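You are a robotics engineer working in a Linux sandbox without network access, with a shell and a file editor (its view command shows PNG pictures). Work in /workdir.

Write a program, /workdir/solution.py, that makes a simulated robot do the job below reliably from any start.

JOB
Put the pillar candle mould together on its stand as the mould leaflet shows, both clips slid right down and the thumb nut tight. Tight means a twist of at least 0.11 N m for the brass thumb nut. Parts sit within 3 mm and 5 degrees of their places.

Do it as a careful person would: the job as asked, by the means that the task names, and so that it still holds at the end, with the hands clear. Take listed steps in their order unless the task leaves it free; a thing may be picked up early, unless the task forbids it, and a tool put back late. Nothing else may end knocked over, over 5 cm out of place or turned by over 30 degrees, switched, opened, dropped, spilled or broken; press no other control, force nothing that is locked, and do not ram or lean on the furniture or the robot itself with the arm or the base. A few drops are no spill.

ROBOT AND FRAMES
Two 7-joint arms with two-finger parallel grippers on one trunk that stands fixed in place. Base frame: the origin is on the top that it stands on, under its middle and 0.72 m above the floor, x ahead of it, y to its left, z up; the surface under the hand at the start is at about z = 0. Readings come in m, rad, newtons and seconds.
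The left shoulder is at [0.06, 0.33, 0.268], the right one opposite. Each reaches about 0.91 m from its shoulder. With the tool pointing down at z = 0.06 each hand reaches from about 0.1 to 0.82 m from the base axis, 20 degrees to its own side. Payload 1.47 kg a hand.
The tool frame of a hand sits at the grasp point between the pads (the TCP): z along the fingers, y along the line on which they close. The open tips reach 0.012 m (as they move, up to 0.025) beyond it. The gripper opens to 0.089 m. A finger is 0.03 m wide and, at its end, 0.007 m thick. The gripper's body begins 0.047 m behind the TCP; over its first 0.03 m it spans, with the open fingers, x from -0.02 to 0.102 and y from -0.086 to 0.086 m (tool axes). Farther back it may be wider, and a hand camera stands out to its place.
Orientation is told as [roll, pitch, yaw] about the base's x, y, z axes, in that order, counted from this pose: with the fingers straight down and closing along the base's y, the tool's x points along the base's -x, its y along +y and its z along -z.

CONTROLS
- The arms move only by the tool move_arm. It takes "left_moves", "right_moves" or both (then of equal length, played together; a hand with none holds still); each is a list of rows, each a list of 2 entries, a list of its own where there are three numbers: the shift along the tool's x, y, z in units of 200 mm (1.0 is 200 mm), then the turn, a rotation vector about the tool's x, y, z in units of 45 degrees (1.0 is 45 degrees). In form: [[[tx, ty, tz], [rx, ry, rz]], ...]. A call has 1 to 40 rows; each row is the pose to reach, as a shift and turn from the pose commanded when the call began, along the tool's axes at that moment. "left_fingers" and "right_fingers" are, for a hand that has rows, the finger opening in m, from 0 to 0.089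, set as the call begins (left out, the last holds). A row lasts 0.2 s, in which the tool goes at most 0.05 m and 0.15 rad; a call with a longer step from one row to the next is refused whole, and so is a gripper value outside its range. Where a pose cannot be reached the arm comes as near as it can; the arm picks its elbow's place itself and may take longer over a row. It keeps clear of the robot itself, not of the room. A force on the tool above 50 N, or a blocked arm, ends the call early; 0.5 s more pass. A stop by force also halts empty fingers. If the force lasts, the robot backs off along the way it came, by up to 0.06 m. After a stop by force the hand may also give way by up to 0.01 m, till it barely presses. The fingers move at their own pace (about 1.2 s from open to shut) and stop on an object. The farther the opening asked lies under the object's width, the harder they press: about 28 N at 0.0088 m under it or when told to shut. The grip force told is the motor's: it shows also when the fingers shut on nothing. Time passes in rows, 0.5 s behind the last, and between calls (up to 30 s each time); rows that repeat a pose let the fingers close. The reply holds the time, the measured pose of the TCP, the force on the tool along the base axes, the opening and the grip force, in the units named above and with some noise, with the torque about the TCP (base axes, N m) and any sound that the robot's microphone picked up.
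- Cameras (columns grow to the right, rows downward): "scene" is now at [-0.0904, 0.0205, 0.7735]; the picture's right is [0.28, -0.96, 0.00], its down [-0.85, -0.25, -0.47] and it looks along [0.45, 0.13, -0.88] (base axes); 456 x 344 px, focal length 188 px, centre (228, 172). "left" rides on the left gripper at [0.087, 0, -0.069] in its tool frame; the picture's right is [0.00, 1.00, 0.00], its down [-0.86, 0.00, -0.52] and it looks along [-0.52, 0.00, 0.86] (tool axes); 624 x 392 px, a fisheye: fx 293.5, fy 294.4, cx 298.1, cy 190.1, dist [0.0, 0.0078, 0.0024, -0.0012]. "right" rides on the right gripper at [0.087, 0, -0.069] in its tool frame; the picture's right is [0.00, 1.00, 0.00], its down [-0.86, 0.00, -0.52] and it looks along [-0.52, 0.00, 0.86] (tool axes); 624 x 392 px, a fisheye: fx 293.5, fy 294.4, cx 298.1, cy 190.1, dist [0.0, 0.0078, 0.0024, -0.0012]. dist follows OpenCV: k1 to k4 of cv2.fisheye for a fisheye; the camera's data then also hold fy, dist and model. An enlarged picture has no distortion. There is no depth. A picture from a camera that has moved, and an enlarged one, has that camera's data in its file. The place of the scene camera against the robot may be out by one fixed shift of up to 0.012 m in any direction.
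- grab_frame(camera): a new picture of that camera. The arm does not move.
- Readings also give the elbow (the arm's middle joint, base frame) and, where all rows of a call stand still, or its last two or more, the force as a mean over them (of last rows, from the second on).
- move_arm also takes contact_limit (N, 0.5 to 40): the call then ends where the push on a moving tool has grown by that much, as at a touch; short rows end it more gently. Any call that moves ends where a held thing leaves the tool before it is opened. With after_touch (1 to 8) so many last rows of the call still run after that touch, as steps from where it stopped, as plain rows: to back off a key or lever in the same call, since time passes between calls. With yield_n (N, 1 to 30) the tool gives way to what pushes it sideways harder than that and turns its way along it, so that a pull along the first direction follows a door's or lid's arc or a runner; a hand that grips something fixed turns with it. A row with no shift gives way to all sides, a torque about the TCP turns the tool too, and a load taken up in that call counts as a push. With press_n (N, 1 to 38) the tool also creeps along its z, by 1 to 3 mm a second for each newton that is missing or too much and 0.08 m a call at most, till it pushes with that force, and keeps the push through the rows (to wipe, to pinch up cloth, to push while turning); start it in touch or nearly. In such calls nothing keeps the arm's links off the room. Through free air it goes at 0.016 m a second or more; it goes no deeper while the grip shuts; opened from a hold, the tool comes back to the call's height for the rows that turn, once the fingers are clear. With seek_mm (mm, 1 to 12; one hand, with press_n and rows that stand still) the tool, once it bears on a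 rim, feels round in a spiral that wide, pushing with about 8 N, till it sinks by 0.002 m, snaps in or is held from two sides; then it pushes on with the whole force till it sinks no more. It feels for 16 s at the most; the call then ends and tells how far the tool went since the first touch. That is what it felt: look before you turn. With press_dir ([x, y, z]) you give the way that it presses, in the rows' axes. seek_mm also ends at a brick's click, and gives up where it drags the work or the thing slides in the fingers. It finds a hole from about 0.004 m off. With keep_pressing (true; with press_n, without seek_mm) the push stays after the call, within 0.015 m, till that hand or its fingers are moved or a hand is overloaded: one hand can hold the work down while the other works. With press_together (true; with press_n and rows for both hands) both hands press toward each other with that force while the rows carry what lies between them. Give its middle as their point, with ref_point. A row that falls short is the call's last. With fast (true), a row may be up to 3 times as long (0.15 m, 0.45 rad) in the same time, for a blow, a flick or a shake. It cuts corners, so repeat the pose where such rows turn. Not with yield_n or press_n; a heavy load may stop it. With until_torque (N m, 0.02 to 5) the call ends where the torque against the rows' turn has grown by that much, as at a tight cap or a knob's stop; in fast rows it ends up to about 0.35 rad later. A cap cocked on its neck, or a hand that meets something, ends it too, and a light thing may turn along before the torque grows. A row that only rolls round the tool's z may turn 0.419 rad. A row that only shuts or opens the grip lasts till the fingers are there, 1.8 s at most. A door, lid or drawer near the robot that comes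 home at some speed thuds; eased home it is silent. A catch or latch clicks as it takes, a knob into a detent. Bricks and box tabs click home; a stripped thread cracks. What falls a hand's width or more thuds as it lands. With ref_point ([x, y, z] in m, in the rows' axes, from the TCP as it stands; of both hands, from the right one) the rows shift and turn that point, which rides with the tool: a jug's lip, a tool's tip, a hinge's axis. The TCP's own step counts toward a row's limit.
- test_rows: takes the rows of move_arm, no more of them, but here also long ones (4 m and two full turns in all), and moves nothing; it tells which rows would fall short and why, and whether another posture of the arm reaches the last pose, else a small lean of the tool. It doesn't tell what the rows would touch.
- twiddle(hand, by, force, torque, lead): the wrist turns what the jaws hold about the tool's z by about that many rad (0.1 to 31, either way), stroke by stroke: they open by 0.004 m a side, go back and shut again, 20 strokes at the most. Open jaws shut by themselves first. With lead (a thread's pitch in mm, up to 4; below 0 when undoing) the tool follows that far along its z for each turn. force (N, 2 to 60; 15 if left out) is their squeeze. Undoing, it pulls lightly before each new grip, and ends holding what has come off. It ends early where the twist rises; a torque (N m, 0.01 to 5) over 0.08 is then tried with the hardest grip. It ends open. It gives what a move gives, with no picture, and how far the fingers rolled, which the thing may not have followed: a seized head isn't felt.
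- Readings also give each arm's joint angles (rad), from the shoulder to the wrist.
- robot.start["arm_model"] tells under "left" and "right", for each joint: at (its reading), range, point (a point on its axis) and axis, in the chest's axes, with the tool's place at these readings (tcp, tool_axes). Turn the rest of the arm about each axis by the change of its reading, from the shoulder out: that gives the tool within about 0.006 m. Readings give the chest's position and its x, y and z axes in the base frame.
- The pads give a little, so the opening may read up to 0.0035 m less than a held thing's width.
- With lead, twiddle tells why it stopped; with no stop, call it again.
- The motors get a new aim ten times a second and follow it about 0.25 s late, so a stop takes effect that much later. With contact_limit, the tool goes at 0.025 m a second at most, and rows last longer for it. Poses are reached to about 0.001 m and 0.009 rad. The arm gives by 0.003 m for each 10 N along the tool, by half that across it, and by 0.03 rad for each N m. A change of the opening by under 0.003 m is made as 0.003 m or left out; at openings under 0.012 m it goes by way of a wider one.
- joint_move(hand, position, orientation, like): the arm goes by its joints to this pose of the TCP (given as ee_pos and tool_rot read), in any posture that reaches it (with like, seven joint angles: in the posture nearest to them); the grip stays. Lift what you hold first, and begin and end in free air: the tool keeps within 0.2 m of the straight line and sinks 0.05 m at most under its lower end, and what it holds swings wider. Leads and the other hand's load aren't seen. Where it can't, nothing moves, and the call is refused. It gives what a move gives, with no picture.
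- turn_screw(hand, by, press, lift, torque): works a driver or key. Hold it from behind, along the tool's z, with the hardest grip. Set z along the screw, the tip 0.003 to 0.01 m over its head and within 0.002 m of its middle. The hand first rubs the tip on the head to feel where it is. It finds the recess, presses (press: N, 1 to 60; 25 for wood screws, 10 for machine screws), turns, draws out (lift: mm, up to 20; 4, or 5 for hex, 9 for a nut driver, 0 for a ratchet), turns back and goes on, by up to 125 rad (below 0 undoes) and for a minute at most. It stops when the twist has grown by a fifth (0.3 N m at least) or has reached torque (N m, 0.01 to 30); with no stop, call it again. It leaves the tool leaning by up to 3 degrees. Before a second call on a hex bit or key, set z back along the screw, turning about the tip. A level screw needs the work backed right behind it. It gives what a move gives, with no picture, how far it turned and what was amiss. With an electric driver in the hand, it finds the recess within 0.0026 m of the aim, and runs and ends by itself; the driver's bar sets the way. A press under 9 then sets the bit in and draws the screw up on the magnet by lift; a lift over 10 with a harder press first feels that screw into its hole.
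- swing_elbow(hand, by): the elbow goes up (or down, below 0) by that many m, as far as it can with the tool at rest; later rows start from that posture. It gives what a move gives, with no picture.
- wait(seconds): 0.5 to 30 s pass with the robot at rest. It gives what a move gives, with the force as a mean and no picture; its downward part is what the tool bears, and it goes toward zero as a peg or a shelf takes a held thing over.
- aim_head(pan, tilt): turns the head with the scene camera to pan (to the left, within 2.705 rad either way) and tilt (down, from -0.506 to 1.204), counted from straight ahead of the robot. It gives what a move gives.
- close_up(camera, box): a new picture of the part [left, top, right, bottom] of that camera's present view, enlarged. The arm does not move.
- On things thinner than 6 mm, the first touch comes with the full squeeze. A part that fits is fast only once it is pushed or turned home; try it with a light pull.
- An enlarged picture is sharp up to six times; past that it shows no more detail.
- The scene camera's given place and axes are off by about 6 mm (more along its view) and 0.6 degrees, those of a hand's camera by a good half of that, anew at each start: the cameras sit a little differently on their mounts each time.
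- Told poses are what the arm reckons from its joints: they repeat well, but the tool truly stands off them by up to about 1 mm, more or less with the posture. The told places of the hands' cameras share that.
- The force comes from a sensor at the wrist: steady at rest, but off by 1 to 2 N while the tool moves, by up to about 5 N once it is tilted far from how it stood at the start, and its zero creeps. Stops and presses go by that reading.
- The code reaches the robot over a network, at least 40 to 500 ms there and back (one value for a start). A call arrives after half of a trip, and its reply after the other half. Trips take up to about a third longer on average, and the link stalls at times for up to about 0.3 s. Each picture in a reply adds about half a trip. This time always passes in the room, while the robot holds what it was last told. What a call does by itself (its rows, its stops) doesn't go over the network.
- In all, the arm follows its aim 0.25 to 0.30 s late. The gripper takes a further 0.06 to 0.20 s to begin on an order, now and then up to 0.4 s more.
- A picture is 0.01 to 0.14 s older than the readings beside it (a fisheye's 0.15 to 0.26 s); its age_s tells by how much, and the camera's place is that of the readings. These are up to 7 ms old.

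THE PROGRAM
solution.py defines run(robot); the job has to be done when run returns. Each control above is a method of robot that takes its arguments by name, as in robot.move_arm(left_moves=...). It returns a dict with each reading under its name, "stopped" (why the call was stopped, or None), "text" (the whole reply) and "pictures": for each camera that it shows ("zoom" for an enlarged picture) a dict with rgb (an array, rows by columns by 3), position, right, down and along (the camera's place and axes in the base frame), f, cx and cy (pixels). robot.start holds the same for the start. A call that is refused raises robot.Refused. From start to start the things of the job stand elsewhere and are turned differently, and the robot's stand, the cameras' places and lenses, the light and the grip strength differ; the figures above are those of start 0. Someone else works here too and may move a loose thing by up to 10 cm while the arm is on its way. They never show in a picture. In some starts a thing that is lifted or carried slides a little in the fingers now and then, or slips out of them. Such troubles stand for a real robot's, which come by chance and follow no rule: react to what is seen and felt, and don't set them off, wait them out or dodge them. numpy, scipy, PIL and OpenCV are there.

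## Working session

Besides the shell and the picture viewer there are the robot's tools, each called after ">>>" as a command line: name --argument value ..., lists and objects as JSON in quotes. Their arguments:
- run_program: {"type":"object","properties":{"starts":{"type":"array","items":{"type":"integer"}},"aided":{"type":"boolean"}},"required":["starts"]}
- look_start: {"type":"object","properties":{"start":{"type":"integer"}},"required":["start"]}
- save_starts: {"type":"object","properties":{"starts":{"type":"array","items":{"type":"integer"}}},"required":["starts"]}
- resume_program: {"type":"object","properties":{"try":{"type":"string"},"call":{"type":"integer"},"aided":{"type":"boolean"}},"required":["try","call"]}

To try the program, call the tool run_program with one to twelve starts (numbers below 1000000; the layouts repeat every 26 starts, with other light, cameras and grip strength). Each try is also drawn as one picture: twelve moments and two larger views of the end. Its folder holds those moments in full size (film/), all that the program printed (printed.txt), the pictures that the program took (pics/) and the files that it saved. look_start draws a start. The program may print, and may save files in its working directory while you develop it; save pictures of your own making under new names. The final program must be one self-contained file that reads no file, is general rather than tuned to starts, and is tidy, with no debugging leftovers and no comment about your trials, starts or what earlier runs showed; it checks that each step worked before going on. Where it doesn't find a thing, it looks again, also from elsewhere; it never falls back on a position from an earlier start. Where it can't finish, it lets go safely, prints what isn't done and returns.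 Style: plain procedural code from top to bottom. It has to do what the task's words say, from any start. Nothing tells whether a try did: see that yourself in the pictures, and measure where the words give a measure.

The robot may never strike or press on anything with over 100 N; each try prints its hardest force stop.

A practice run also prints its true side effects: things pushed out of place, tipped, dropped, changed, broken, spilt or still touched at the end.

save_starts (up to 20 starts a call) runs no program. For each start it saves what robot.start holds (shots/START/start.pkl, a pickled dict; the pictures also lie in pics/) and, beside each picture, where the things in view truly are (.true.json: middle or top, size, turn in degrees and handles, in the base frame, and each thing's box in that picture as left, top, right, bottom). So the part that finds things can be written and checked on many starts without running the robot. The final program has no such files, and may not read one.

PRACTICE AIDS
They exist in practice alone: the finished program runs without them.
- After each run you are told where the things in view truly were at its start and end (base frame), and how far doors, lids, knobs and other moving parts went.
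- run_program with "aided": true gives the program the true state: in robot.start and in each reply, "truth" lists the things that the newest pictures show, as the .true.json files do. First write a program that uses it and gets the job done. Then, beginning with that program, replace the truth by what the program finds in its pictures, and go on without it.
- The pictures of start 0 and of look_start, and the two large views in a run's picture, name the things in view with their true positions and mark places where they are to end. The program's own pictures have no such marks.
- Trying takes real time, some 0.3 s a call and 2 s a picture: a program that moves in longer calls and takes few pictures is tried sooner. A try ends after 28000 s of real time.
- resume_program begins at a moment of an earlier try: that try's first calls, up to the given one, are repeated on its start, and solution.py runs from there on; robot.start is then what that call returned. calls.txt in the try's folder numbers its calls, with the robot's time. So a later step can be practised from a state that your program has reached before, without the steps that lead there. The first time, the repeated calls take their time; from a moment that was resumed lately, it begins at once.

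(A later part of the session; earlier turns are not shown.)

>>> run_program --starts '[626649,642292,326859,610313,61194,239532,262633,993763]'

```text
start 626649: the program ran to its end; ended at 837 s after 339 calls; force stops 0; side effects: none; picture: runs/066_start626649/film.png
truly, at the start (base frame, m): red rubber seal middle [0.296, 0.254, 0.012], turned -1.0 degrees; mould half middle [0.234, 0.39, 0.046], turned 5.0 degrees; blue mould clip middle [0.31, -0.235, 0.041], turned -86.0 degrees; mould half middle [0.392, 0.387, 0.014], turned 65.0 degrees; blue mould clip middle [0.305, -0.17, 0.041], turned -86.0 degrees; yellow pouring collar middle [0.171, 0.233, 0.019], turned 166.0 degrees; centring bar middle [0.258, -0.191, 0.011], turned 88.0 degrees; brass thumb nut middle [0.22, -0.368, 0.006], turned 102.0 degrees; mould leaflet middle [0.508, -0.326, 0.133], turned -86.0 degrees; mould clip board middle [0.26, -0.239, 0.012], turned -86.0 degrees; mould stand middle [0.235, -0.04, 0.066], turned -90.0 degrees; mould shell board middle [0.252, 0.315, 0.003], turned -91.0 degrees
truly, at the end (base frame, m): red rubber seal middle [0.235, -0.04, 0.02], turned -44.0 degrees; mould half middle [0.249, -0.04, 0.054], turned -90.0 degrees; blue mould clip middle [0.235, -0.002, 0.057], turned 89.0 degrees; mould half middle [0.221, -0.04, 0.054], turned 90.0 degrees; blue mould clip middle [0.235, -0.078, 0.057], turned -90.0 degrees; yellow pouring collar middle [0.235, -0.041, 0.099], turned 139.0 degrees; centring bar middle [0.235, -0.04, 0.117], turned 90.0 degrees; brass thumb nut middle [0.235, -0.04, 0.128], turned -178.0 degrees; drilled craft stick middle [0.32, 0.498, 0.015], turned -90.0 degrees; mould leaflet middle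 [0.508, -0.326, 0.133], turned -86.0 degrees; sticky-footed wick middle [0.2, 0.501, 0.037], turned 0.0 degrees; drilled craft stick middle [0.32, 0.546, 0.015], turned -90.0 degrees; mould shell board middle [0.252, 0.315, 0.003], turned -91.0 degrees; sticky-footed wick middle [0.2, 0.547, 0.037], turned 0.0 degrees; stick board middle [0.32, 0.57, 0.007], turned -90.0 degrees; drilled craft stick middle [0.32, 0.594, 0.015], turned -90.0 degrees
The mould is assembled and the nut is tight.

start 642292: the program ran to its end; ended at 931 s after 419 calls; force stops 0; side effects: none; picture: runs/066_start642292/film.png
truly, at the start (base frame, m): mould half middle [0.213, 0.452, 0.016], turned 4.0 degrees; blue mould clip middle [0.293, -0.29, 0.041], turned -96.0 degrees; mould half middle [0.256, 0.239, 0.046], turned 63.0 degrees; blue mould clip middle [0.3, -0.226, 0.041], turned -96.0 degrees; yellow pouring collar middle [0.332, 0.207, 0.019], turned 93.0 degrees; centring bar middle [0.164, -0.263, 0.011], turned 163.0 degrees; brass thumb nut middle [0.235, -0.31, 0.012], turned 160.0 degrees; mould leaflet middle [0.494, -0.324, 0.133], turned -100.0 degrees; mould clip board middle [0.243, -0.285, 0.012], turned -96.0 degrees; mould stand middle [0.235, -0.04, 0.066], turned -90.0 degrees
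truly, at the end (base frame, m): red rubber seal middle [0.235, -0.04, 0.02], turned -143.0 degrees; mould half middle [0.249, -0.041, 0.054], turned -90.0 degrees; blue mould clip middle [0.234, -0.003, 0.057], turned 90.0 degrees; mould half middle [0.221, -0.04, 0.054], turned 90.0 degrees; blue mould clip middle [0.235, -0.078, 0.057], turned -90.0 degrees; yellow pouring collar middle [0.235, -0.041, 0.099], turned 62.0 degrees; centring bar middle [0.235, -0.04, 0.117], turned -90.0 degrees; brass thumb nut middle [0.235, -0.04, 0.128], turned -173.0 degrees; mould leaflet middle [0.494, -0.324, 0.133], turned -100.0 degrees; drilled craft stick middle [0.32, 0.498, 0.015], turned -90.0 degrees; sticky-footed wick middle [0.2, 0.501, 0.037], turned 0.0 degrees; drilled craft stick middle [0.32, 0.546, 0.015], turned -90.0 degrees; sticky-footed wick middle [0.2, 0.547, 0.037], turned 0.0 degrees; stick board middle [0.32, 0.57, 0.007], turned -90.0 degrees; mould shell board middle [0.26, 0.285, 0.003], turned -90.0 degrees; drilled craft stick middle [0.32, 0.594, 0.015], turned -90.0 degrees
Setback: a part slipped out of the fingers on the way.
The mould is assembled and the nut is tight.

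start 326859: the program ran to its end; ended at 865 s after 364 calls; force stops 0; side effects: none; picture: runs/066_start326859/film.png
truly, at the start (base frame, m): red rubber seal middle [0.318, 0.222, 0.012], turned -133.0 degrees; mould half middle [0.209, 0.224, 0.046], turned 159.0 degrees; blue mould clip middle [0.301, -0.26, 0.041], turned -95.0 degrees; mould half middle [0.391, 0.372, 0.014], turned -76.0 degrees; blue mould clip middle [0.307, -0.195, 0.041], turned -95.0 degrees; yellow pouring collar middle [0.283, 0.338, 0.019], turned 3.0 degrees; centring bar middle [0.339, -0.331, 0.01], turned -48.0 degrees; brass thumb nut middle [0.216, -0.307, 0.012], turned -5.0 degrees; mould leaflet middle [0.537, -0.276, 0.133], turned -76.0 degrees; mould stand middle [0.235, -0.04, 0.066], turned -90.0 degrees; mould clip board middle [0.251, -0.255, 0.012], turned -95.0 degrees; mould shell board middle [0.267, 0.297, 0.003], turned -87.0 degrees
truly, at the end (base frame, m): red rubber seal middle [0.235, -0.04, 0.02], turned -166.0 degrees; mould half middle [0.249, -0.041, 0.054], turned -90.0 degrees; blue mould clip middle [0.236, -0.002, 0.057], turned 89.0 degrees; mould half middle [0.222, -0.04, 0.054], turned 90.0 degrees; blue mould clip middle [0.236, -0.078, 0.057], turned -90.0 degrees; yellow pouring collar middle [0.236, -0.04, 0.099], turned -52.0 degrees; centring bar middle [0.235, -0.04, 0.117], turned 90.0 degrees; brass thumb nut middle [0.235, -0.04, 0.128], turned -51.0 degrees; drilled craft stick middle [0.32, 0.498, 0.015], turned -90.0 degrees; sticky-footed wick middle [0.2, 0.501, 0.037], turned 0.0 degrees; drilled craft stick middle [0.32, 0.546, 0.015], turned -90.0 degrees; sticky-footed wick middle [0.2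, 0.547, 0.037], turned 0.0 degrees; mould shell board middle [0.267, 0.297, 0.003], turned -87.0 degrees; stick board middle [0.32, 0.57, 0.007], turned -90.0 degrees; drilled craft stick middle [0.32, 0.594, 0.015], turned -90.0 degrees; mould leaflet middle [0.537, -0.276, 0.133], turned -76.0 degrees
The mould is assembled and the nut is tight.

start 610313: the program ran to its end; ended at 1189 s after 513 calls; force stops 0; side effects: none; picture: runs/066_start610313/film.png
truly, at the start (base frame, m): red rubber seal middle [0.298, 0.165, 0.01], turned -150.0 degrees; mould half middle [0.148, 0.425, 0.014], turned -127.0 degrees; blue mould clip middle [0.309, -0.255, 0.041], turned -86.0 degrees; mould half middle [0.227, 0.242, 0.046], turned 174.0 degrees; blue mould clip middle [0.304, -0.19, 0.041], turned -86.0 degrees; yellow pouring collar middle [0.329, 0.242, 0.019], turned -90.0 degrees; centring bar middle [0.335, -0.369, 0.008], turned 5.0 degrees; brass thumb nut middle [0.218, -0.362, 0.012], turned -75.0 degrees; mould leaflet middle [0.537, -0.274, 0.133], turned -86.0 degrees; mould clip board middle [0.259, -0.258, 0.012], turned -86.0 degrees; mould stand middle [0.235, -0.04, 0.066], turned -90.0 degrees
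truly, at the end (base frame, m): red rubber seal middle [0.235, -0.039, 0.02], turned -113.0 degrees; mould half middle [0.221, -0.04, 0.054], turned 91.0 degrees; blue mould clip middle [0.234, -0.003, 0.057], turned 90.0 degrees; mould half middle [0.249, -0.04, 0.054], turned -89.0 degrees; blue mould clip middle [0.235, -0.078, 0.057], turned -90.0 degrees; yellow pouring collar middle [0.236, -0.04, 0.099], turned -138.0 degrees; centring bar middle [0.235, -0.04, 0.117], turned 90.0 degrees; brass thumb nut middle [0.235, -0.04, 0.128], turned -17.0 degrees; drilled craft stick middle [0.32, 0.498, 0.015], turned -90.0 degrees; sticky-footed wick middle [0.2, 0.501, 0.037], turned 0.0 degrees; drilled craft stick middle [0.32, 0.546, 0.015], turned -90.0 degrees; sticky-footed wick middle [0.2, 0.547, 0.037], turned 0.0 degrees; stick board middle [0.32, 0.57, 0.007], turned -90.0 degrees; drilled craft stick middle [0.32, 0.594, 0.015], turned -90.0 degrees; mould shell board middle [0.26, 0.285, 0.003], turned -90.0 degrees; mould leaflet middle [0.537, -0.274, 0.133], turned -86.0 degrees
Setback: there is no way to grip the half.
Setback: a part slipped out of the fingers on the way.
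The mould is assembled and the nut is tight.

start 61194: the program ran to its end; ended at 831 s after 314 calls; force stops 0; side effects: none; picture: runs/066_start61194/film.png
truly, at the start (base frame, m): red rubber seal middle [0.301, 0.199, 0.012], turned 133.0 degrees; mould half middle [0.24, 0.338, 0.046], turned 5.0 degrees; blue mould clip middle [0.297, -0.244, 0.041], turned -82.0 degrees; mould half middle [0.324, 0.339, 0.046], turned -115.0 degrees; blue mould clip middle [0.288, -0.18, 0.041], turned -82.0 degrees; centring bar middle [0.183, -0.22, 0.011], turned -131.0 degrees; brass thumb nut middle [0.217, -0.37, 0.01], turned 39.0 degrees; mould leaflet middle [0.536, -0.348, 0.133], turned -90.0 degrees; mould clip board middle [0.248, -0.252, 0.012], turned -82.0 degrees; mould stand middle [0.235, -0.04, 0.066], turned -90.0 degrees
truly, at the end (base frame, m): red rubber seal middle [0.235, -0.04, 0.02], turned 103.0 degrees; mould half middle [0.221, -0.04, 0.054], turned 89.0 degrees; blue mould clip middle [0.235, -0.002, 0.057], turned 90.0 degrees; mould half middle [0.249, -0.041, 0.054], turned -90.0 degrees; blue mould clip middle [0.234, -0.078, 0.057], turned -90.0 degrees; yellow pouring collar middle [0.235, -0.04, 0.099], turned -58.0 degrees; centring bar middle [0.235, -0.04, 0.117], turned -90.0 degrees; brass thumb nut middle [0.235, -0.04, 0.128], turned 165.0 degrees; drilled craft stick middle [0.32, 0.498, 0.015], turned -90.0 degrees; mould leaflet middle [0.536, -0.348, 0.133], turned -90.0 degrees; sticky-footed wick middle [0.2, 0.501, 0.037], turned 0.0 degrees; drilled craft stick middle [0.32, 0.546, 0.015], turned -90.0 degrees; sticky-footed wick middle [0.2, 0.547, 0.037], turned 0.0 degrees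; mould shell board middle [0.271, 0.3, 0.003], turned -94.0 degrees; stick board middle [0.32, 0.57, 0.007], turned -90.0 degrees; drilled craft stick middle [0.32, 0.594, 0.015], turned -90.0 degrees
The mould is assembled and the nut is tight.

start 239532: the program ran to its end; ended at 1098 s after 520 calls; force stops 0; side effects: none; picture: runs/066_start239532/film.png
truly, at the start (base frame, m): red rubber seal middle [0.205, 0.37, 0.012], turned 4.0 degrees; mould half middle [0.219, 0.126, 0.014], turned 177.0 degrees; blue mould clip middle [0.31, -0.25, 0.041], turned -90.0 degrees; mould half middle [0.3, 0.37, 0.046], turned 87.0 degrees; blue mould clip middle [0.31, -0.185, 0.041], turned -90.0 degrees; yellow pouring collar middle [0.209, 0.277, 0.019], turned 85.0 degrees; centring bar middle [0.214, -0.273, 0.011], turned 117.0 degrees; brass thumb nut middle [0.206, -0.369, 0.006], turned -108.0 degrees; mould leaflet middle [0.543, -0.333, 0.133], turned -81.0 degrees; mould clip board middle [0.26, -0.25, 0.012], turned -90.0 degrees; mould stand middle [0.235, -0.04, 0.066], turned -90.0 degrees; mould shell board middle [0.26, 0.285, 0.003], turned -90.0 degrees
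truly, at the end (base frame, m): red rubber seal middle [0.235, -0.04, 0.02], turned -99.0 degrees; mould half middle [0.249, -0.04, 0.054], turned -90.0 degrees; blue mould clip middle [0.235, -0.003, 0.057], turned 90.0 degrees; mould half middle [0.221, -0.041, 0.054], turned 90.0 degrees; blue mould clip middle [0.235, -0.078, 0.057], turned -89.0 degrees; yellow pouring collar middle [0.235, -0.041, 0.099], turned 33.0 degrees; centring bar middle [0.235, -0.04, 0.117], turned 91.0 degrees; brass thumb nut middle [0.235, -0.04, 0.128], turned 8.0 degrees; drilled craft stick middle [0.32, 0.498, 0.015], turned -90.0 degrees; sticky-footed wick middle [0.2, 0.501, 0.037], turned 0.0 degrees; drilled craft stick middle [0.32, 0.546, 0.015], turned -90.0 degrees; mould leaflet middle [0.543, -0.333, 0.133], turned -81.0 degrees; sticky-footed wick middle [0.2, 0.547, 0.037], turned 0.0 degrees; stick board middle [0.32, 0.57, 0.007], turned -90.0 degrees; drilled craft stick middle [0.32, 0.594, 0.015], turned -90.0 degrees; mould shell board middle [0.26, 0.285, 0.003], turned -90.0 degrees
Setback: the half is not between the fingers.
Setback: a part slipped out of the fingers on the way.
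Setback: a part slipped out of the fingers on the way.
Setback: a part slipped out of the fingers on the way.
The mould is assembled and the nut is tight.

start 262633: the program ran to its end; ended at 1159 s after 630 calls; force stops 0; side effects: none; picture: runs/066_start262633/film.png
truly, at the start (base frame, m): red rubber seal middle [0.275, -0.184, 0.012], turned 173.0 degrees; mould half middle [0.121, 0.004, 0.046], turned 69.0 degrees; blue mould clip middle [0.25, -0.635, 0.041], turned -80.0 degrees; mould half middle [0.262, -0.048, 0.046], turned 0.0 degrees; blue mould clip middle [0.239, -0.571, 0.041], turned -80.0 degrees; yellow pouring collar middle [0.14, -0.093, 0.019], turned -126.0 degrees; centring bar middle [0.124, -0.684, 0.011], turned -58.0 degrees; brass thumb nut middle [0.18, -0.703, 0.012], turned 10.0 degrees; mould clip board middle [0.201, -0.643, 0.012], turned -80.0 degrees; mould shell board middle [0.197, -0.084, 0.003], turned -95.0 degrees; drilled craft stick middle [0.27, 0.148, 0.015], turned -90.0 degrees; drilled craft stick middle [0.27, 0.196, 0.015], turned -90.0 degrees; stick board middle [0.27, 0.22, 0.007], turned -90.0 degrees; sticky-footed wick middle [0.15, 0.151, 0.037], turned 0.0 degrees; drilled craft stick middle [0.27, 0.244, 0.015], turned -90.0 degrees
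truly, at the end (base frame, m): red rubber seal middle [0.185, -0.39, 0.02], turned 13.0 degrees; mould half middle [0.199, -0.391, 0.054], turned -90.0 degrees; blue mould clip middle [0.185, -0.428, 0.057], turned -89.0 degrees; mould half middle [0.171, -0.391, 0.054], turned 90.0 degrees; blue mould clip middle [0.185, -0.353, 0.057], turned 93.0 degrees; yellow pouring collar middle [0.185, -0.391, 0.099], turned 167.0 degrees; centring bar middle [0.185, -0.39, 0.117], turned 90.0 degrees; brass thumb nut middle [0.185, -0.39, 0.128], turned 32.0 degrees; drilled craft stick middle [0.27, 0.292, 0.015], turned -90.0 degrees; mould stand middle [0.185, -0.39, 0.066], turned -90.0 degrees; pouring board middle [0.2, 0.5, 0.009], turned -90.0 degrees; drilled craft stick middle [0.27, 0.244, 0.015], turned -90.0 degrees; sticky-footed wick middle [0.15, 0.289, 0.037], turned 0.0 degrees; stick board middle [0.27, 0.22, 0.007], turned -90.0 degrees; drilled craft stick middle [0.27, 0.196, 0.015], turned -90.0 degrees; sticky-footed wick middle [0.15, 0.243, 0.037], turned 0.0 degrees
Setback: a part slipped out of the fingers on the way.
Setback: a part slipped out of the fingers on the way.
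Setback: the bar is not between the fingers.
The mould is assembled and the nut is tight.

start 993763: the program ran to its end; ended at 691 s after 304 calls; force stops 0; side effects: none; picture: runs/066_start993763/film.png
truly, at the start (base frame, m): red rubber seal middle [0.296, -0.204, 0.012], turned 165.0 degrees; mould half middle [0.192, -0.05, 0.046], turned -125.0 degrees; blue mould clip middle [0.293, -0.643, 0.041], turned -81.0 degrees; mould half middle [0.316, -0.062, 0.046], turned 171.0 degrees; blue mould clip middle [0.282, -0.578, 0.041], turned -81.0 degrees; yellow pouring collar middle [0.172, -0.225, 0.016], turned -56.0 degrees; centring bar middle [0.225, -0.61, 0.011], turned 179.0 degrees; brass thumb nut middle [0.184, -0.755, 0.012], turned 50.0 degrees; mould shell board middle [0.266, -0.13, 0.003], turned -92.0 degrees; drilled craft stick middle [0.32, 0.098, 0.015], turned -90.0 degrees; mould clip board middle [0.244, -0.651, 0.012], turned -81.0 degrees; drilled craft stick middle [0.32, 0.146, 0.015], turned -90.0 degrees; stick board middle [0.32, 0.17, 0.007], turned -90.0 degrees; sticky-footed wick middle [0.2, 0.101, 0.037], turned 0.0 degrees; drilled craft stick middle [0.32, 0.194, 0.015], turned -90.0 degrees; sticky-footed wick middle [0.2, 0.147, 0.037], turned 0.0 degrees
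truly, at the end (base frame, m): red rubber seal middle [0.236, -0.44, 0.02], turned 105.0 degrees; mould half middle [0.222, -0.441, 0.054], turned 90.0 degrees; blue mould clip middle [0.235, -0.403, 0.057], turned 90.0 degrees; mould half middle [0.249, -0.441, 0.054], turned -90.0 degrees; blue mould clip middle [0.235, -0.479, 0.057], turned -90.0 degrees; yellow pouring collar middle [0.236, -0.441, 0.099], turned -156.0 degrees; centring bar middle [0.235, -0.44, 0.117], turned 90.0 degrees; brass thumb nut middle [0.235, -0.44, 0.128], turned 72.0 degrees; pouring board middle [0.25, 0.45, 0.009], turned -90.0 degrees; mould stand middle [0.235, -0.44, 0.066], turned -90.0 degrees; drilled craft stick middle [0.32, 0.242, 0.015], turned -90.0 degrees; sticky-footed wick middle [0.2, 0.239, 0.037], turned 0.0 degrees; drilled craft stick middle [0.32, 0.194, 0.015], turned -90.0 degrees; mould clip board middle [0.244, -0.651, 0.012], turned -81.0 degrees; sticky-footed wick middle [0.2, 0.193, 0.037], turned 0.0 degrees; stick board middle [0.32, 0.17, 0.007], turned -90.0 degrees
The mould is assembled and the nut is tight.
```

```bash
cd /workdir; grep -il "leant\|Warning" runs/066_*/*.txt; cat dev/probe.py; md5sum solution.py
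```

```text
def run(robot):
    r = robot.start
    hand = min(('left', 'right'), key=lambda h: r[h + '_ee_pos'][2])
    print('twiddle stopped:', r['stopped'])
    def nut(r):
        t = [t for t in (r.get('truth') or []) if 'nut' in t['name']]
        return t[0]['yaw'] if t else None
    r = robot.move_arm(**{hand + '_moves': [[[0, 0, 0], [0, 0, 0]]] * 8, hand + '_fingers': 0.0})
    out = [('open', robot.start[hand + '_moment'][2]), ('shut', r[hand + '_moment'][2], nut(r))]
    print([t for t in (r.get('truth') or []) if 'mould clip' in t['name'] and 'board' not in t['name']])
    a = 0
    for d in [0.5] * 10:
        a += d
        r = robot.move_arm(**{hand + '_moves': [[[0, 0, 0], [0, 0, -d / 45]]] * 3})
        out.append((a, r[hand + '_moment'][2], nut(r)))
    print(out)
345e52a04452e1e9f163561db415f167  solution.py
```

>>> run_program --starts '[292552,736939,69689,143214,311762]'

```text
start 292552: the program ran to its end; ended at 856 s after 389 calls; force stops 0; side effects: none; picture: runs/067_start292552/film.png
truly, at the start (base frame, m): red rubber seal middle [0.244, 0.215, 0.012], turned -67.0 degrees; mould half middle [0.175, 0.335, 0.04], turned 83.0 degrees; blue mould clip middle [0.299, -0.232, 0.041], turned -87.0 degrees; mould half middle [0.312, 0.218, 0.046], turned -79.0 degrees; blue mould clip middle [0.296, -0.167, 0.041], turned -87.0 degrees; yellow pouring collar middle [0.307, 0.326, 0.016], turned -17.0 degrees; centring bar middle [0.181, -0.164, 0.011], turned 24.0 degrees; brass thumb nut middle [0.242, -0.261, 0.012], turned -87.0 degrees; mould leaflet middle [0.526, -0.309, 0.133], turned -95.0 degrees; mould shell board middle [0.273, 0.2, 0.003], turned -64.0 degrees; mould stand middle [0.235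, -0.04, 0.066], turned -90.0 degrees; mould clip board middle [0.249, -0.234, 0.012], turned -87.0 degrees
truly, at the end (base frame, m): red rubber seal middle [0.235, -0.04, 0.02], turned -129.0 degrees; mould half middle [0.221, -0.04, 0.054], turned 90.0 degrees; blue mould clip middle [0.235, -0.001, 0.057], turned 90.0 degrees; mould half middle [0.249, -0.04, 0.054], turned -90.0 degrees; blue mould clip middle [0.236, -0.078, 0.057], turned -90.0 degrees; yellow pouring collar middle [0.235, -0.04, 0.099], turned -111.0 degrees; centring bar middle [0.235, -0.04, 0.117], turned 89.0 degrees; brass thumb nut middle [0.235, -0.04, 0.128], turned -67.0 degrees; drilled craft stick middle [0.32, 0.498, 0.015], turned -90.0 degrees; sticky-footed wick middle [0.2, 0.501, 0.037], turned 0.0 degrees; drilled craft stick middle [0.32, 0.546, 0.015], turned -90.0 degrees; mould leaflet middle [0.526, -0.309, 0.133], turned -95.0 degrees; sticky-footed wick middle [0.2, 0.547, 0.037], turned 0.0 degrees; stick board middle [0.32, 0.57, 0.007], turned -90.0 degrees; drilled craft stick middle [0.32, 0.594, 0.015], turned -90.0 degrees; sticky-footed wick middle [0.2, 0.593, 0.037], turned 0.0 degrees
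Setback: a part slipped out of the fingers on the way.
The mould is assembled and the nut is tight.

start 736939: the program ran to its end; ended at 962 s after 375 calls; force stops 0; side effects: none; picture: runs/067_start736939/film.png
truly, at the start (base frame, m): red rubber seal middle [0.278, 0.25, 0.012], turned 97.0 degrees; mould half middle [0.2, 0.368, 0.046], turned -164.0 degrees; blue mould clip middle [0.296, -0.243, 0.041], turned -83.0 degrees; mould half middle [0.372, 0.362, 0.014], turned 100.0 degrees; blue mould clip middle [0.288, -0.178, 0.041], turned -83.0 degrees; yellow pouring collar middle [0.173, 0.198, 0.017], turned 145.0 degrees; centring bar middle [0.328, -0.18, 0.009], turned 93.0 degrees; brass thumb nut middle [0.198, -0.34, 0.012], turned -174.0 degrees; mould leaflet middle [0.472, -0.279, 0.133], turned -92.0 degrees; mould stand middle [0.235, -0.04, 0.066], turned -90.0 degrees; mould clip board middle [0.246, -0.249, 0.012], turned -83.0 degrees; mould shell board middle [0.255, 0.278, 0.003], turned -81.0 degrees
truly, at the end (base frame, m): red rubber seal middle [0.235, -0.041, 0.02], turned 63.0 degrees; mould half middle [0.249, -0.041, 0.054], turned -90.0 degrees; blue mould clip middle [0.235, -0.003, 0.057], turned 90.0 degrees; mould half middle [0.221, -0.041, 0.054], turned 90.0 degrees; blue mould clip middle [0.234, -0.079, 0.057], turned -90.0 degrees; yellow pouring collar middle [0.235, -0.041, 0.099], turned 128.0 degrees; centring bar middle [0.235, -0.04, 0.117], turned 90.0 degrees; brass thumb nut middle [0.235, -0.04, 0.128], turned 180.0 degrees; drilled craft stick middle [0.32, 0.498, 0.015], turned -90.0 degrees; mould leaflet middle [0.472, -0.279, 0.133], turned -92.0 degrees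; sticky-footed wick middle [0.2, 0.501, 0.037], turned 0.0 degrees; drilled craft stick middle [0.32, 0.546, 0.015], turned -90.0 degrees; sticky-footed wick middle [0.2, 0.547, 0.037], turned 0.0 degrees; stick board middle [0.32, 0.57, 0.007], turned -90.0 degrees; drilled craft stick middle [0.32, 0.594, 0.015], turned -90.0 degrees; mould shell board middle [0.255, 0.278, 0.003], turned -81.0 degrees
The mould is assembled and the nut is tight.

start 69689: the program ran to its end; ended at 916 s after 338 calls; force stops 0; side effects: none; picture: runs/067_start69689/film.png
truly, at the start (base frame, m): red rubber seal middle [0.323, 0.187, 0.012], turned 164.0 degrees; mould half middle [0.224, 0.333, 0.046], turned 89.0 degrees; blue mould clip middle [0.296, -0.236, 0.041], turned -84.0 degrees; mould half middle [0.388, 0.326, 0.014], turned -36.0 degrees; blue mould clip middle [0.289, -0.172, 0.041], turned -84.0 degrees; yellow pouring collar middle [0.166, 0.211, 0.016], turned 19.0 degrees; centring bar middle [0.294, -0.34, 0.011], turned 57.0 degrees; brass thumb nut middle [0.236, -0.264, 0.012], turned 78.0 degrees; mould leaflet middle [0.515, -0.331, 0.133], turned -76.0 degrees; mould stand middle [0.235, -0.04, 0.066], turned -90.0 degrees; mould clip board middle [0.247, -0.242, 0.012], turned -84.0 degrees
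truly, at the end (base frame, m): red rubber seal middle [0.235, -0.04, 0.02], turned 133.0 degrees; mould half middle [0.221, -0.041, 0.054], turned 90.0 degrees; blue mould clip middle [0.235, -0.002, 0.057], turned 90.0 degrees; mould half middle [0.249, -0.041, 0.054], turned -90.0 degrees; blue mould clip middle [0.234, -0.078, 0.057], turned -91.0 degrees; yellow pouring collar middle [0.235, -0.041, 0.099], turned -86.0 degrees; centring bar middle [0.235, -0.04, 0.117], turned 90.0 degrees; brass thumb nut middle [0.235, -0.04, 0.128], turned 95.0 degrees; drilled craft stick middle [0.32, 0.498, 0.015], turned -90.0 degrees; mould leaflet middle [0.515, -0.331, 0.133], turned -76.0 degrees; sticky-footed wick middle [0.2, 0.501, 0.037], turned 0.0 degrees; drilled craft stick middle [0.32, 0.546, 0.015], turned -90.0 degrees; sticky-footed wick middle [0.2, 0.547, 0.037], turned 0.0 degrees; stick board middle [0.32, 0.57, 0.007], turned -90.0 degrees; drilled craft stick middle [0.32, 0.594, 0.015], turned -90.0 degrees; mould shell board middle [0.263, 0.26, 0.003], turned -89.0 degrees
The mould is assembled and the nut is tight.

start 143214: the program ran to its end; ended at 925 s after 353 calls; force stops 0; side effects: none; picture: runs/067_start143214/film.png
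truly, at the start (base frame, m): red rubber seal middle [0.303, 0.271, 0.012], turned -71.0 degrees; mould half middle [0.39, 0.37, 0.014], turned 90.0 degrees; blue mould clip middle [0.303, -0.24, 0.041], turned -85.0 degrees; mould half middle [0.229, 0.339, 0.046], turned 111.0 degrees; blue mould clip middle [0.298, -0.175, 0.041], turned -85.0 degrees; yellow pouring collar middle [0.238, 0.222, 0.019], turned 8.0 degrees; centring bar middle [0.291, -0.333, 0.011], turned -95.0 degrees; brass thumb nut middle [0.187, -0.362, 0.01], turned -70.0 degrees; mould leaflet middle [0.521, -0.296, 0.133], turned -78.0 degrees; mould clip board middle [0.253, -0.244, 0.012], turned -85.0 degrees; mould stand middle [0.235, -0.04, 0.066], turned -90.0 degrees
truly, at the end (base frame, m): red rubber seal middle [0.235, -0.04, 0.02], turned -113.0 degrees; mould half middle [0.249, -0.04, 0.054], turned -90.0 degrees; blue mould clip middle [0.235, -0.002, 0.057], turned 90.0 degrees; mould half middle [0.221, -0.04, 0.054], turned 90.0 degrees; blue mould clip middle [0.235, -0.078, 0.057], turned -90.0 degrees; yellow pouring collar middle [0.235, -0.04, 0.099], turned -40.0 degrees; centring bar middle [0.235, -0.04, 0.117], turned -90.0 degrees; brass thumb nut middle [0.235, -0.04, 0.128], turned -19.0 degrees; drilled craft stick middle [0.32, 0.498, 0.015], turned -90.0 degrees; sticky-footed wick middle [0.2, 0.501, 0.037], turned 0.0 degrees; drilled craft stick middle [0.32, 0.546, 0.015], turned -90.0 degrees; mould leaflet middle [0.521, -0.296, 0.133], turned -78.0 degrees; sticky-footed wick middle [0.2, 0.547, 0.037], turned 0.0 degrees; mould shell board middle [0.269, 0.287, 0.003], turned -82.0 degrees; stick board middle [0.32, 0.57, 0.007], turned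 -90.0 degrees; drilled craft stick middle [0.32, 0.594, 0.015], turned -90.0 degrees
The mould is assembled and the nut is tight.

start 311762: the program ran to its end; ended at 1114 s after 500 calls; force stops 0; side effects: none; picture: runs/067_start311762/film.png
truly, at the start (base frame, m): red rubber seal middle [0.231, 0.3, 0.012], turned -103.0 degrees; mould half middle [0.346, 0.236, 0.014], turned 99.0 degrees; blue mould clip middle [0.26, -0.2, 0.041], turned -90.0 degrees; mould half middle [0.162, 0.406, 0.046], turned 114.0 degrees; blue mould clip middle [0.26, -0.135, 0.041], turned -90.0 degrees; yellow pouring collar middle [0.112, 0.23, 0.016], turned -114.0 degrees; centring bar middle [0.262, -0.245, 0.011], turned -178.0 degrees; brass thumb nut middle [0.164, -0.259, 0.012], turned 101.0 degrees; mould leaflet middle [0.51, -0.263, 0.133], turned -86.0 degrees; mould stand middle [0.185, 0.01, 0.066], turned -90.0 degrees; mould clip board middle [0.21, -0.2, 0.012], turned -90.0 degrees; mould shell board middle [0.21, 0.335, 0.003], turned -90.0 degrees
truly, at the end (base frame, m): red rubber seal middle [0.185, 0.01, 0.02], turned -165.0 degrees; mould half middle [0.199, 0.01, 0.054], turned -90.0 degrees; blue mould clip middle [0.186, 0.048, 0.057], turned 91.0 degrees; mould half middle [0.172, 0.01, 0.054], turned 90.0 degrees; blue mould clip middle [0.186, -0.028, 0.057], turned -90.0 degrees; yellow pouring collar middle [0.185, 0.01, 0.099], turned -139.0 degrees; centring bar middle [0.185, 0.01, 0.117], turned 91.0 degrees; brass thumb nut middle [0.185, 0.01, 0.128], turned 124.0 degrees; drilled craft stick middle [0.27, 0.548, 0.015], turned -90.0 degrees; mould leaflet middle [0.51, -0.263, 0.133], turned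 -86.0 degrees; mould shell board middle [0.21, 0.335, 0.003], turned -90.0 degrees; drilled craft stick middle [0.27, 0.596, 0.015], turned -90.0 degrees; sticky-footed wick middle [0.15, 0.551, 0.037], turned 0.0 degrees; stick board middle [0.27, 0.62, 0.007], turned -90.0 degrees; drilled craft stick middle [0.27, 0.644, 0.015], turned -90.0 degrees; sticky-footed wick middle [0.15, 0.597, 0.037], turned 0.0 degrees
Setback: a part slipped out of the fingers on the way.
Setback: a part slipped out of the fingers on the way.
Setback: a part slipped out of the fingers on the way.
The mould is assembled and the nut is tight.
```

>>> run_program --starts '[902901,472298,442886,416350,171819]'

```text
start 902901: the program ran to its end; ended at 798 s after 348 calls; force stops 0; side effects: none; picture: runs/068_start902901/film.png
truly, at the start (base frame, m): red rubber seal middle [0.359, 0.257, 0.011], turned 10.0 degrees; mould half middle [0.218, 0.349, 0.046], turned -26.0 degrees; blue mould clip middle [0.306, -0.263, 0.041], turned -100.0 degrees; mould half middle [0.339, 0.338, 0.045], turned -154.0 degrees; blue mould clip middle [0.317, -0.199, 0.041], turned -100.0 degrees; yellow pouring collar middle [0.179, 0.215, 0.018], turned -103.0 degrees; centring bar middle [0.187, -0.215, 0.011], turned -154.0 degrees; brass thumb nut middle [0.242, -0.286, 0.012], turned -15.0 degrees; mould leaflet middle [0.505, -0.295, 0.133], turned -93.0 degrees; mould stand middle [0.235, -0.04, 0.066], turned -90.0 degrees; mould shell board middle [0.267, 0.251, 0.003], turned -87.0 degrees; mould clip board middle [0.257, -0.255, 0.012], turned -100.0 degrees
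truly, at the end (base frame, m): red rubber seal middle [0.235, -0.04, 0.02], turned -27.0 degrees; mould half middle [0.222, -0.04, 0.054], turned 90.0 degrees; blue mould clip middle [0.235, -0.002, 0.057], turned 90.0 degrees; mould half middle [0.249, -0.04, 0.054], turned -90.0 degrees; blue mould clip middle [0.236, -0.078, 0.057], turned -90.0 degrees; yellow pouring collar middle [0.235, -0.041, 0.099], turned -131.0 degrees; centring bar middle [0.235, -0.04, 0.117], turned -90.0 degrees; brass thumb nut middle [0.235, -0.04, 0.128], turned 41.0 degrees; drilled craft stick middle [0.32, 0.498, 0.015], turned -90.0 degrees; mould leaflet middle [0.505, -0.295, 0.133], turned -93.0 degrees; sticky-footed wick middle [0.2, 0.501, 0.037], turned 0.0 degrees; drilled craft stick middle [0.32, 0.546, 0.015], turned -90.0 degrees; sticky-footed wick middle [0.2, 0.547, 0.037], turned 0.0 degrees; stick board middle [0.32, 0.57, 0.007], turned -90.0 degrees; drilled craft stick middle [0.32, 0.594, 0.015], turned -90.0 degrees; sticky-footed wick middle [0.2, 0.593, 0.037], turned 0.0 degrees
Setback: the nut is not between the fingers.
The mould is assembled and the nut is tight.

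start 472298: the program ran to its end; ended at 992 s after 364 calls; force stops 0; side effects: none; picture: runs/068_start472298/film.png
truly, at the start (base frame, m): red rubber seal middle [0.38, 0.203, 0.012], turned -88.0 degrees; mould half middle [0.221, 0.287, 0.045], turned -175.0 degrees; blue mould clip middle [0.342, -0.304, 0.041], turned -88.0 degrees; mould half middle [0.437, 0.339, 0.014], turned 91.0 degrees; blue mould clip middle [0.34, -0.239, 0.041], turned -88.0 degrees; yellow pouring collar middle [0.211, 0.142, 0.016], turned 58.0 degrees; centring bar middle [0.36, -0.374, 0.011], turned 109.0 degrees; brass thumb nut middle [0.217, -0.351, 0.012], turned -177.0 degrees; mould leaflet middle [0.523, -0.382, 0.133], turned -93.0 degrees; mould clip board middle [0.292, -0.305, 0.012], turned -88.0 degrees; mould stand middle [0.285, -0.09, 0.066], turned -90.0 degrees
truly, at the end (base frame, m): red rubber seal middle [0.285, -0.09, 0.02], turned -134.0 degrees; mould half middle [0.299, -0.09, 0.054], turned -91.0 degrees; blue mould clip middle [0.285, -0.052, 0.057], turned 90.0 degrees; mould half middle [0.271, -0.09, 0.054], turned 90.0 degrees; blue mould clip middle [0.285, -0.128, 0.057], turned -90.0 degrees; yellow pouring collar middle [0.285, -0.09, 0.099], turned 28.0 degrees; centring bar middle [0.285, -0.09, 0.117], turned -90.0 degrees; brass thumb nut middle [0.285, -0.09, 0.128], turned -166.0 degrees; sticky-footed wick middle [0.25, 0.451, 0.037], turned 0.0 degrees; drilled craft stick middle [0.37, 0.448, 0.015], turned -90.0 degrees; mould leaflet middle [0.523, -0.382, 0.133], turned -93.0 degrees; sticky-footed wick middle [0.25, 0.497, 0.037], turned 0.0 degrees; drilled craft stick middle [0.37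, 0.496, 0.015], turned -90.0 degrees; sticky-footed wick middle [0.25, 0.543, 0.037], turned 0.0 degrees; drilled craft stick middle [0.37, 0.544, 0.015], turned -90.0 degrees; stick board middle [0.37, 0.52, 0.007], turned -90.0 degrees
Setback: the nut did not come up with the hand.
The mould is assembled and the nut is tight.

start 442886: the program ran to its end; ended at 1034 s after 435 calls; force stops 0; side effects: none; picture: runs/068_start442886/film.png
truly, at the start (base frame, m): red rubber seal middle [0.225, 0.317, 0.012], turned -175.0 degrees; mould half middle [0.193, 0.442, 0.015], turned 179.0 degrees; blue mould clip middle [0.311, -0.236, 0.041], turned -87.0 degrees; mould half middle [0.154, 0.185, 0.017], turned -55.0 degrees; blue mould clip middle [0.308, -0.171, 0.041], turned -87.0 degrees; yellow pouring collar middle [0.334, 0.245, 0.019], turned 55.0 degrees; centring bar middle [0.218, -0.278, 0.011], turned -53.0 degrees; brass thumb nut middle [0.196, -0.368, 0.006], turned 62.0 degrees; mould leaflet middle [0.532, -0.31, 0.133], turned -86.0 degrees; mould clip board middle [0.261, -0.238, 0.012], turned -87.0 degrees; mould stand middle [0.235, -0.04, 0.066], turned -90.0 degrees
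truly, at the end (base frame, m): red rubber seal middle [0.235, -0.04, 0.02], turned 130.0 degrees; mould half middle [0.221, -0.04, 0.054], turned 89.0 degrees; blue mould clip middle [0.235, -0.002, 0.057], turned 89.0 degrees; mould half middle [0.249, -0.041, 0.054], turned -90.0 degrees; blue mould clip middle [0.234, -0.078, 0.057], turned -90.0 degrees; yellow pouring collar middle [0.235, -0.041, 0.099], turned 10.0 degrees; centring bar middle [0.235, -0.04, 0.117], turned -90.0 degrees; brass thumb nut middle [0.235, -0.04, 0.128], turned 169.0 degrees; drilled craft stick middle [0.32, 0.498, 0.015], turned -90.0 degrees; sticky-footed wick middle [0.2, 0.501, 0.037], turned 0.0 degrees; drilled craft stick middle [0.32, 0.546, 0.015], turned -90.0 degrees; mould leaflet middle [0.532, -0.31, 0.133], turned -86.0 degrees; sticky-footed wick middle [0.2, 0.547, 0.037], turned 0.0 degrees; mould shell board middle [0.266, 0.295, 0.003], turned -87.0 degrees; stick board middle [0.32, 0.57, 0.007], turned -90.0 degrees; drilled craft stick middle [0.32, 0.594, 0.015], turned -90.0 degrees
Setback: the fingers did not get down to the half.
The mould is assembled and the nut is tight.

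start 416350: the program ran to its end; ended at 749 s after 323 calls; force stops 0; side effects: none; picture: runs/068_start416350/film.png
truly, at the start (base frame, m): red rubber seal middle [0.3, 0.179, 0.011], turned 122.0 degrees; mould half middle [0.175, 0.384, 0.045], turned 93.0 degrees; blue mould clip middle [0.31, -0.25, 0.041], turned -90.0 degrees; mould half middle [0.289, 0.324, 0.046], turned -11.0 degrees; blue mould clip middle [0.31, -0.185, 0.041], turned -90.0 degrees; yellow pouring collar middle [0.173, 0.188, 0.017], turned -25.0 degrees; centring bar middle [0.242, -0.169, 0.011], turned -59.0 degrees; brass thumb nut middle [0.197, -0.369, 0.006], turned 45.0 degrees; mould leaflet middle [0.565, -0.333, 0.133], turned -87.0 degrees; mould clip board middle [0.26, -0.25, 0.012], turned -90.0 degrees; mould stand middle [0.235, -0.04, 0.066], turned -90.0 degrees; mould shell board middle [0.247, 0.285, 0.003], turned -87.0 degrees
truly, at the end (base frame, m): red rubber seal middle [0.235, -0.04, 0.02], turned 151.0 degrees; mould half middle [0.221, -0.04, 0.054], turned 90.0 degrees; blue mould clip middle [0.235, -0.002, 0.057], turned 90.0 degrees; mould half middle [0.249, -0.04, 0.054], turned -90.0 degrees; blue mould clip middle [0.235, -0.078, 0.057], turned -91.0 degrees; yellow pouring collar middle [0.235, -0.041, 0.099], turned -20.0 degrees; centring bar middle [0.235, -0.04, 0.117], turned -90.0 degrees; brass thumb nut middle [0.235, -0.04, 0.128], turned 158.0 degrees; drilled craft stick middle [0.32, 0.498, 0.015], turned -90.0 degrees; sticky-footed wick middle [0.2, 0.501, 0.037], turned 0.0 degrees; drilled craft stick middle [0.32, 0.546, 0.015], turned -90.0 degrees; sticky-footed wick middle [0.2, 0.547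, 0.037], turned 0.0 degrees; stick board middle [0.32, 0.57, 0.007], turned -90.0 degrees; drilled craft stick middle [0.32, 0.594, 0.015], turned -90.0 degrees; mould leaflet middle [0.565, -0.333, 0.133], turned -87.0 degrees; mould shell board middle [0.247, 0.285, 0.003], turned -87.0 degrees
The mould is assembled and the nut is tight.

start 171819: the program ran to its end; ended at 822 s after 362 calls; force stops 0; side effects: none; picture: runs/068_start171819/film.png
truly, at the start (base frame, m): red rubber seal middle [0.358, 0.359, 0.01], turned -123.0 degrees; mould half middle [0.192, 0.236, 0.046], turned -66.0 degrees; blue mould clip middle [0.297, -0.251, 0.041], turned -92.0 degrees; mould half middle [0.281, 0.332, 0.046], turned -77.0 degrees; blue mould clip middle [0.299, -0.186, 0.041], turned -92.0 degrees; yellow pouring collar middle [0.279, 0.22, 0.019], turned -26.0 degrees; centring bar middle [0.288, -0.332, 0.011], turned -148.0 degrees; brass thumb nut middle [0.176, -0.276, 0.012], turned -39.0 degrees; mould leaflet middle [0.541, -0.297, 0.133], turned -80.0 degrees; mould stand middle [0.235, -0.04, 0.066], turned -90.0 degrees; mould clip board middle [0.247, -0.249, 0.012], turned -92.0 degrees; mould shell board middle [0.259, 0.3, 0.003], turned -94.0 degrees
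truly, at the end (base frame, m): red rubber seal middle [0.235, -0.039, 0.02], turned 149.0 degrees; mould half middle [0.249, -0.04, 0.054], turned -90.0 degrees; blue mould clip middle [0.235, -0.002, 0.057], turned 91.0 degrees; mould half middle [0.221, -0.04, 0.054], turned 90.0 degrees; blue mould clip middle [0.235, -0.078, 0.057], turned -90.0 degrees; yellow pouring collar middle [0.233, -0.04, 0.099], turned -57.0 degrees; centring bar middle [0.235, -0.04, 0.117], turned -90.0 degrees; brass thumb nut middle [0.235, -0.04, 0.128], turned -32.0 degrees; drilled craft stick middle [0.32, 0.498, 0.015], turned -90.0 degrees; sticky-footed wick middle [0.2, 0.501, 0.037], turned 0.0 degrees; drilled craft stick middle [0.32, 0.546, 0.015], turned -90.0 degrees; sticky-footed wick middle [0.2, 0.547, 0.037], turned 0.0 degrees; mould shell board middle [0.259, 0.3, 0.003], turned -94.0 degrees; mould leaflet middle [0.541, -0.297, 0.133], turned -80.0 degrees; stick board middle [0.32, 0.57, 0.007], turned -90.0 degrees; drilled craft stick middle [0.32, 0.594, 0.015], turned -90.0 degrees
The mould is assembled and the nut is tight.
```

```bash
cd /workdir && md5sum solution.py dev/final_v3.py && ls -d runs/06[5-9]_* runs/07* 2>/dev/null | tr '\n' ' '; echo; grep -il "leant\|Warning" runs/06[78]_*/*.txt; grep -n "def tighten" -A48 solution.py; for d in runs/06[78]_*; do echo $d; awk '/twiddle/{n=NR} {a[NR]=$0} END{for(i=n;i<=NR;i++){split(a[i],f," "); split(a[i-1],g," "); printf "%s:%s(%.1f) ", f[1], substr(f[4],1,4), f[2]-g[2]}; print ""}' $d/calls.txt; done
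```

```text
345e52a04452e1e9f163561db415f167  solution.py
345e52a04452e1e9f163561db415f167  dev/final_v3.py
runs/065_start156575 runs/065_start184679 runs/065_start199834 runs/065_start301552 runs/065_start567261 runs/065_start585980 runs/065_start938740 runs/065_start998483 runs/066_start239532 runs/066_start262633 runs/066_start326859 runs/066_start610313 runs/066_start61194 runs/066_start626649 runs/066_start642292 runs/066_start993763 runs/067_start143214 runs/067_start292552 runs/067_start311762 runs/067_start69689 runs/067_start736939 runs/068_start171819 runs/068_start416350 runs/068_start442886 runs/068_start472298 runs/068_start902901 
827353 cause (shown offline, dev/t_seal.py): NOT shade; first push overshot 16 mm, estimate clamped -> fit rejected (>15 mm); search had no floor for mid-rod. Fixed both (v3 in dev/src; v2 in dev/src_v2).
FINAL v3 = dev/final_v3.py (345e52a0); test starts (one per layout, random order): [301552, 156575, 184679, 567261, 585980, 998483, 938740, 199834, 626649, 642292, 326859, 610313, 61194, 239532, 262633, 993763, 292552, 736939, 69689, 143214, 311762, 902901, 472298, 442886, 416350, 171819]
1678:def tighten(cell, hand, gap):
1679-    """Grip the nut and turn it in small steps; gives the most twist that it bore over three of them.
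1680-
1681-    Single readings jump as the pads ride over the nut's corners, so one alone doesn't show that it is tight.
1682-    """
1683-    zero, twists, borne = cell["reading"][hand + "_moment"][2], [0, 0], 0
1684-    set_fingers(cell, hand, 0)
1685-    while borne < FIRM_TORQUE and len(twists) < 45:
1686-        twists.append(send(cell, hand, [cell["aim"][hand] @ turned(1.5 * DEG * Z)])[hand + "_moment"][2] - zero)
1687-        borne = max(borne, np.mean(twists[-3:]))
1688-    set_fingers(cell, hand, gap)
1689-    return borne
1690-
1691-
1692-def screw_down(cell, nut):
1693-    """Take the nut from straight above, run it down the thread and tighten it."""
1694-    seat, gap, maps = stand_pose(cell) @ SEATS["nut"][0], 0.036, surroundings(cell, nut)
1695-    grip = DOWNWARD @ frame(-(tip_reach(0.026) + 4 * MM) * Z)
1696-    poses = [seat @ turned(yaw * DEG * Z) @ grip for yaw in range(0, 360, 15)]
1697-    hand, goal = reach_with_empty_hand(cell, maps, poses, gap)
1698-    snug = tight = False
1699-    for _ in range(10):
1700-        travel(cell, hand, maps, raised(goal, 0.035))
1701-        expect(measure(cell, hand, nut) and over_seat(cell, nut), "the nut is not on the rod")
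1702-        expect(seated(cell, nut) or not snug, "the nut binds before it is down")
1703-        if tight:
1704-            measure(cell, hand, things_of(cell, "bar")[0], 2 * MM, 5 * DEG)
1705-            park(cell, hand)
1706-            return
1707-        onto = frame(points_of(nut, "middle") - carry(seat, SHAPES["nut"]["middle"])) @ goal
1708-        onto = line_up(cell, hand, raised(onto, 0.012)) @ onto
1709-        expect(move(cell, hand, [onto], length=0.004, contact_limit=6), "the fingers met something beside the nut")
1710-        if snug:
1711-            snug = tight = tighten(cell, hand, gap) >= SNUG_TORQUE
1712-        else:
1713-            reply = note(cell, cell["robot"].twiddle(hand=hand, by=25, lead=THREAD_PITCH, torque=SNUG_TORQUE))
1714-            snug = "torque" in (reply["stopped"] or "")
1715-        lift_clear(cell, hand, 0.03)
1716-    raise RuntimeError("the nut does not get tight")
1717-
1718-
1719-# ---------------------------------------------------------------- the job
1720-
1721-SURE = 20  # the evidence, in edge points, from which a part's ends count as told apart
1722-MOST_STEPS = 100
1723-MOST_SETBACKS = 8  # in a row
1724-
1725-
1726-def find(cell, kind):
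runs/067_start143214
333:twid(13.5) 334:move(2.1) 335:move(2.3) 336:clos(0.4) 337:move(2.4) 338:move(1.9) 339:move(2.5) 340:move(1.2) 341:move(1.1) 342:move(1.1) 343:move(1.1) 344:move(1.1) 345:move(1.1) 346:move(1.1) 347:move(2.0) 348:move(2.1) 349:move(1.9) 350:clos(0.4) 351:clos(0.7) 352:move(5.6) 353:move(2.9) 
runs/067_start292552
359:twid(70.5) 360:move(1.8) 361:move(4.8) 362:clos(0.1) 363:move(1.9) 364:move(1.6) 365:move(2.1) 366:move(0.8) 367:move(0.8) 368:move(0.8) 369:move(0.8) 370:move(0.8) 371:move(0.8) 372:move(0.8) 373:move(0.8) 374:move(0.8) 375:move(0.8) 376:move(0.8) 377:move(0.9) 378:move(0.8) 379:move(0.8) 380:move(0.8) 381:move(0.8) 382:move(0.8) 383:move(1.6) 384:move(1.8) 385:move(2.0) 386:clos(0.1) 387:clos(0.2) 388:move(5.0) 389:move(2.6) 
runs/067_start311762
484:twid(73.0) 485:move(2.0) 486:move(4.9) 487:clos(0.2) 488:move(2.1) 489:move(1.7) 490:move(2.3) 491:move(1.0) 492:move(0.9) 493:move(0.9) 494:move(1.7) 495:move(2.0) 496:move(1.5) 497:clos(0.2) 498:clos(0.3) 499:move(5.8) 500:move(2.7) 
runs/067_start69689
317:twid(72.6) 318:move(2.1) 319:move(5.8) 320:clos(0.4) 321:move(2.5) 322:move(2.0) 323:move(2.6) 324:move(1.1) 325:move(1.2) 326:move(1.2) 327:move(1.1) 328:move(1.2) 329:move(1.2) 330:move(1.2) 331:move(1.1) 332:move(1.8) 333:move(2.2) 334:move(2.1) 335:clos(0.4) 336:clos(0.7) 337:move(5.6) 338:move(3.0) 
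runs/067_start736939
351:twid(13.4) 352:move(2.1) 353:move(2.2) 354:clos(0.4) 355:move(2.3) 356:move(1.8) 357:move(2.6) 358:move(1.1) 359:move(1.0) 360:move(1.1) 361:move(1.1) 362:move(1.1) 363:move(1.1) 364:move(1.0) 365:move(1.1) 366:move(1.0) 367:move(1.2) 368:move(1.1) 369:move(1.8) 370:move(2.1) 371:move(2.1) 372:clos(0.4) 373:clos(0.5) 374:move(5.5) 375:move(2.9) 
runs/068_start171819
346:twid(72.7) 347:move(1.9) 348:move(4.9) 349:clos(0.2) 350:move(2.0) 351:move(1.7) 352:move(2.1) 353:move(0.9) 354:move(0.9) 355:move(0.9) 356:move(1.6) 357:move(1.9) 358:move(1.5) 359:clos(0.1) 360:clos(0.4) 361:move(5.1) 362:move(2.7) 
runs/068_start416350
304:twid(72.0) 305:move(1.8) 306:move(5.5) 307:clos(0.1) 308:move(1.9) 309:move(1.6) 310:move(2.2) 311:move(0.8) 312:move(0.9) 313:move(0.8) 314:move(0.8) 315:move(0.8) 316:move(0.8) 317:move(1.6) 318:move(1.8) 319:move(1.6) 320:clos(0.1) 321:clos(0.3) 322:move(4.9) 323:move(2.6) 
runs/068_start442886
419:twid(72.8) 420:move(1.9) 421:move(5.0) 422:clos(0.3) 423:move(2.1) 424:move(1.8) 425:move(2.4) 426:move(0.9) 427:move(1.0) 428:move(1.0) 429:move(1.8) 430:move(2.0) 431:move(1.5) 432:clos(0.3) 433:clos(0.4) 434:move(5.2) 435:move(2.7) 
runs/068_start472298
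348:twid(72.9) 349:move(2.3) 350:move(5.2) 351:clos(0.5) 352:move(2.5) 353:move(2.1) 354:move(2.5) 355:move(1.2) 356:move(1.2) 357:move(1.3) 358:move(2.0) 359:move(2.2) 360:move(1.8) 361:clos(0.4) 362:clos(0.8) 363:move(6.9) 364:move(3.0) 
runs/068_start902901
331:twid(73.0) 332:move(1.8) 333:move(5.5) 334:clos(0.1) 335:move(2.0) 336:move(1.6) 337:move(2.3) 338:move(0.8) 339:move(0.9) 340:move(0.8) 341:move(0.9) 342:move(1.6) 343:move(1.9) 344:move(1.4) 345:clos(0.1) 346:clos(0.3) 347:move(5.1) 348:move(2.6) 
```

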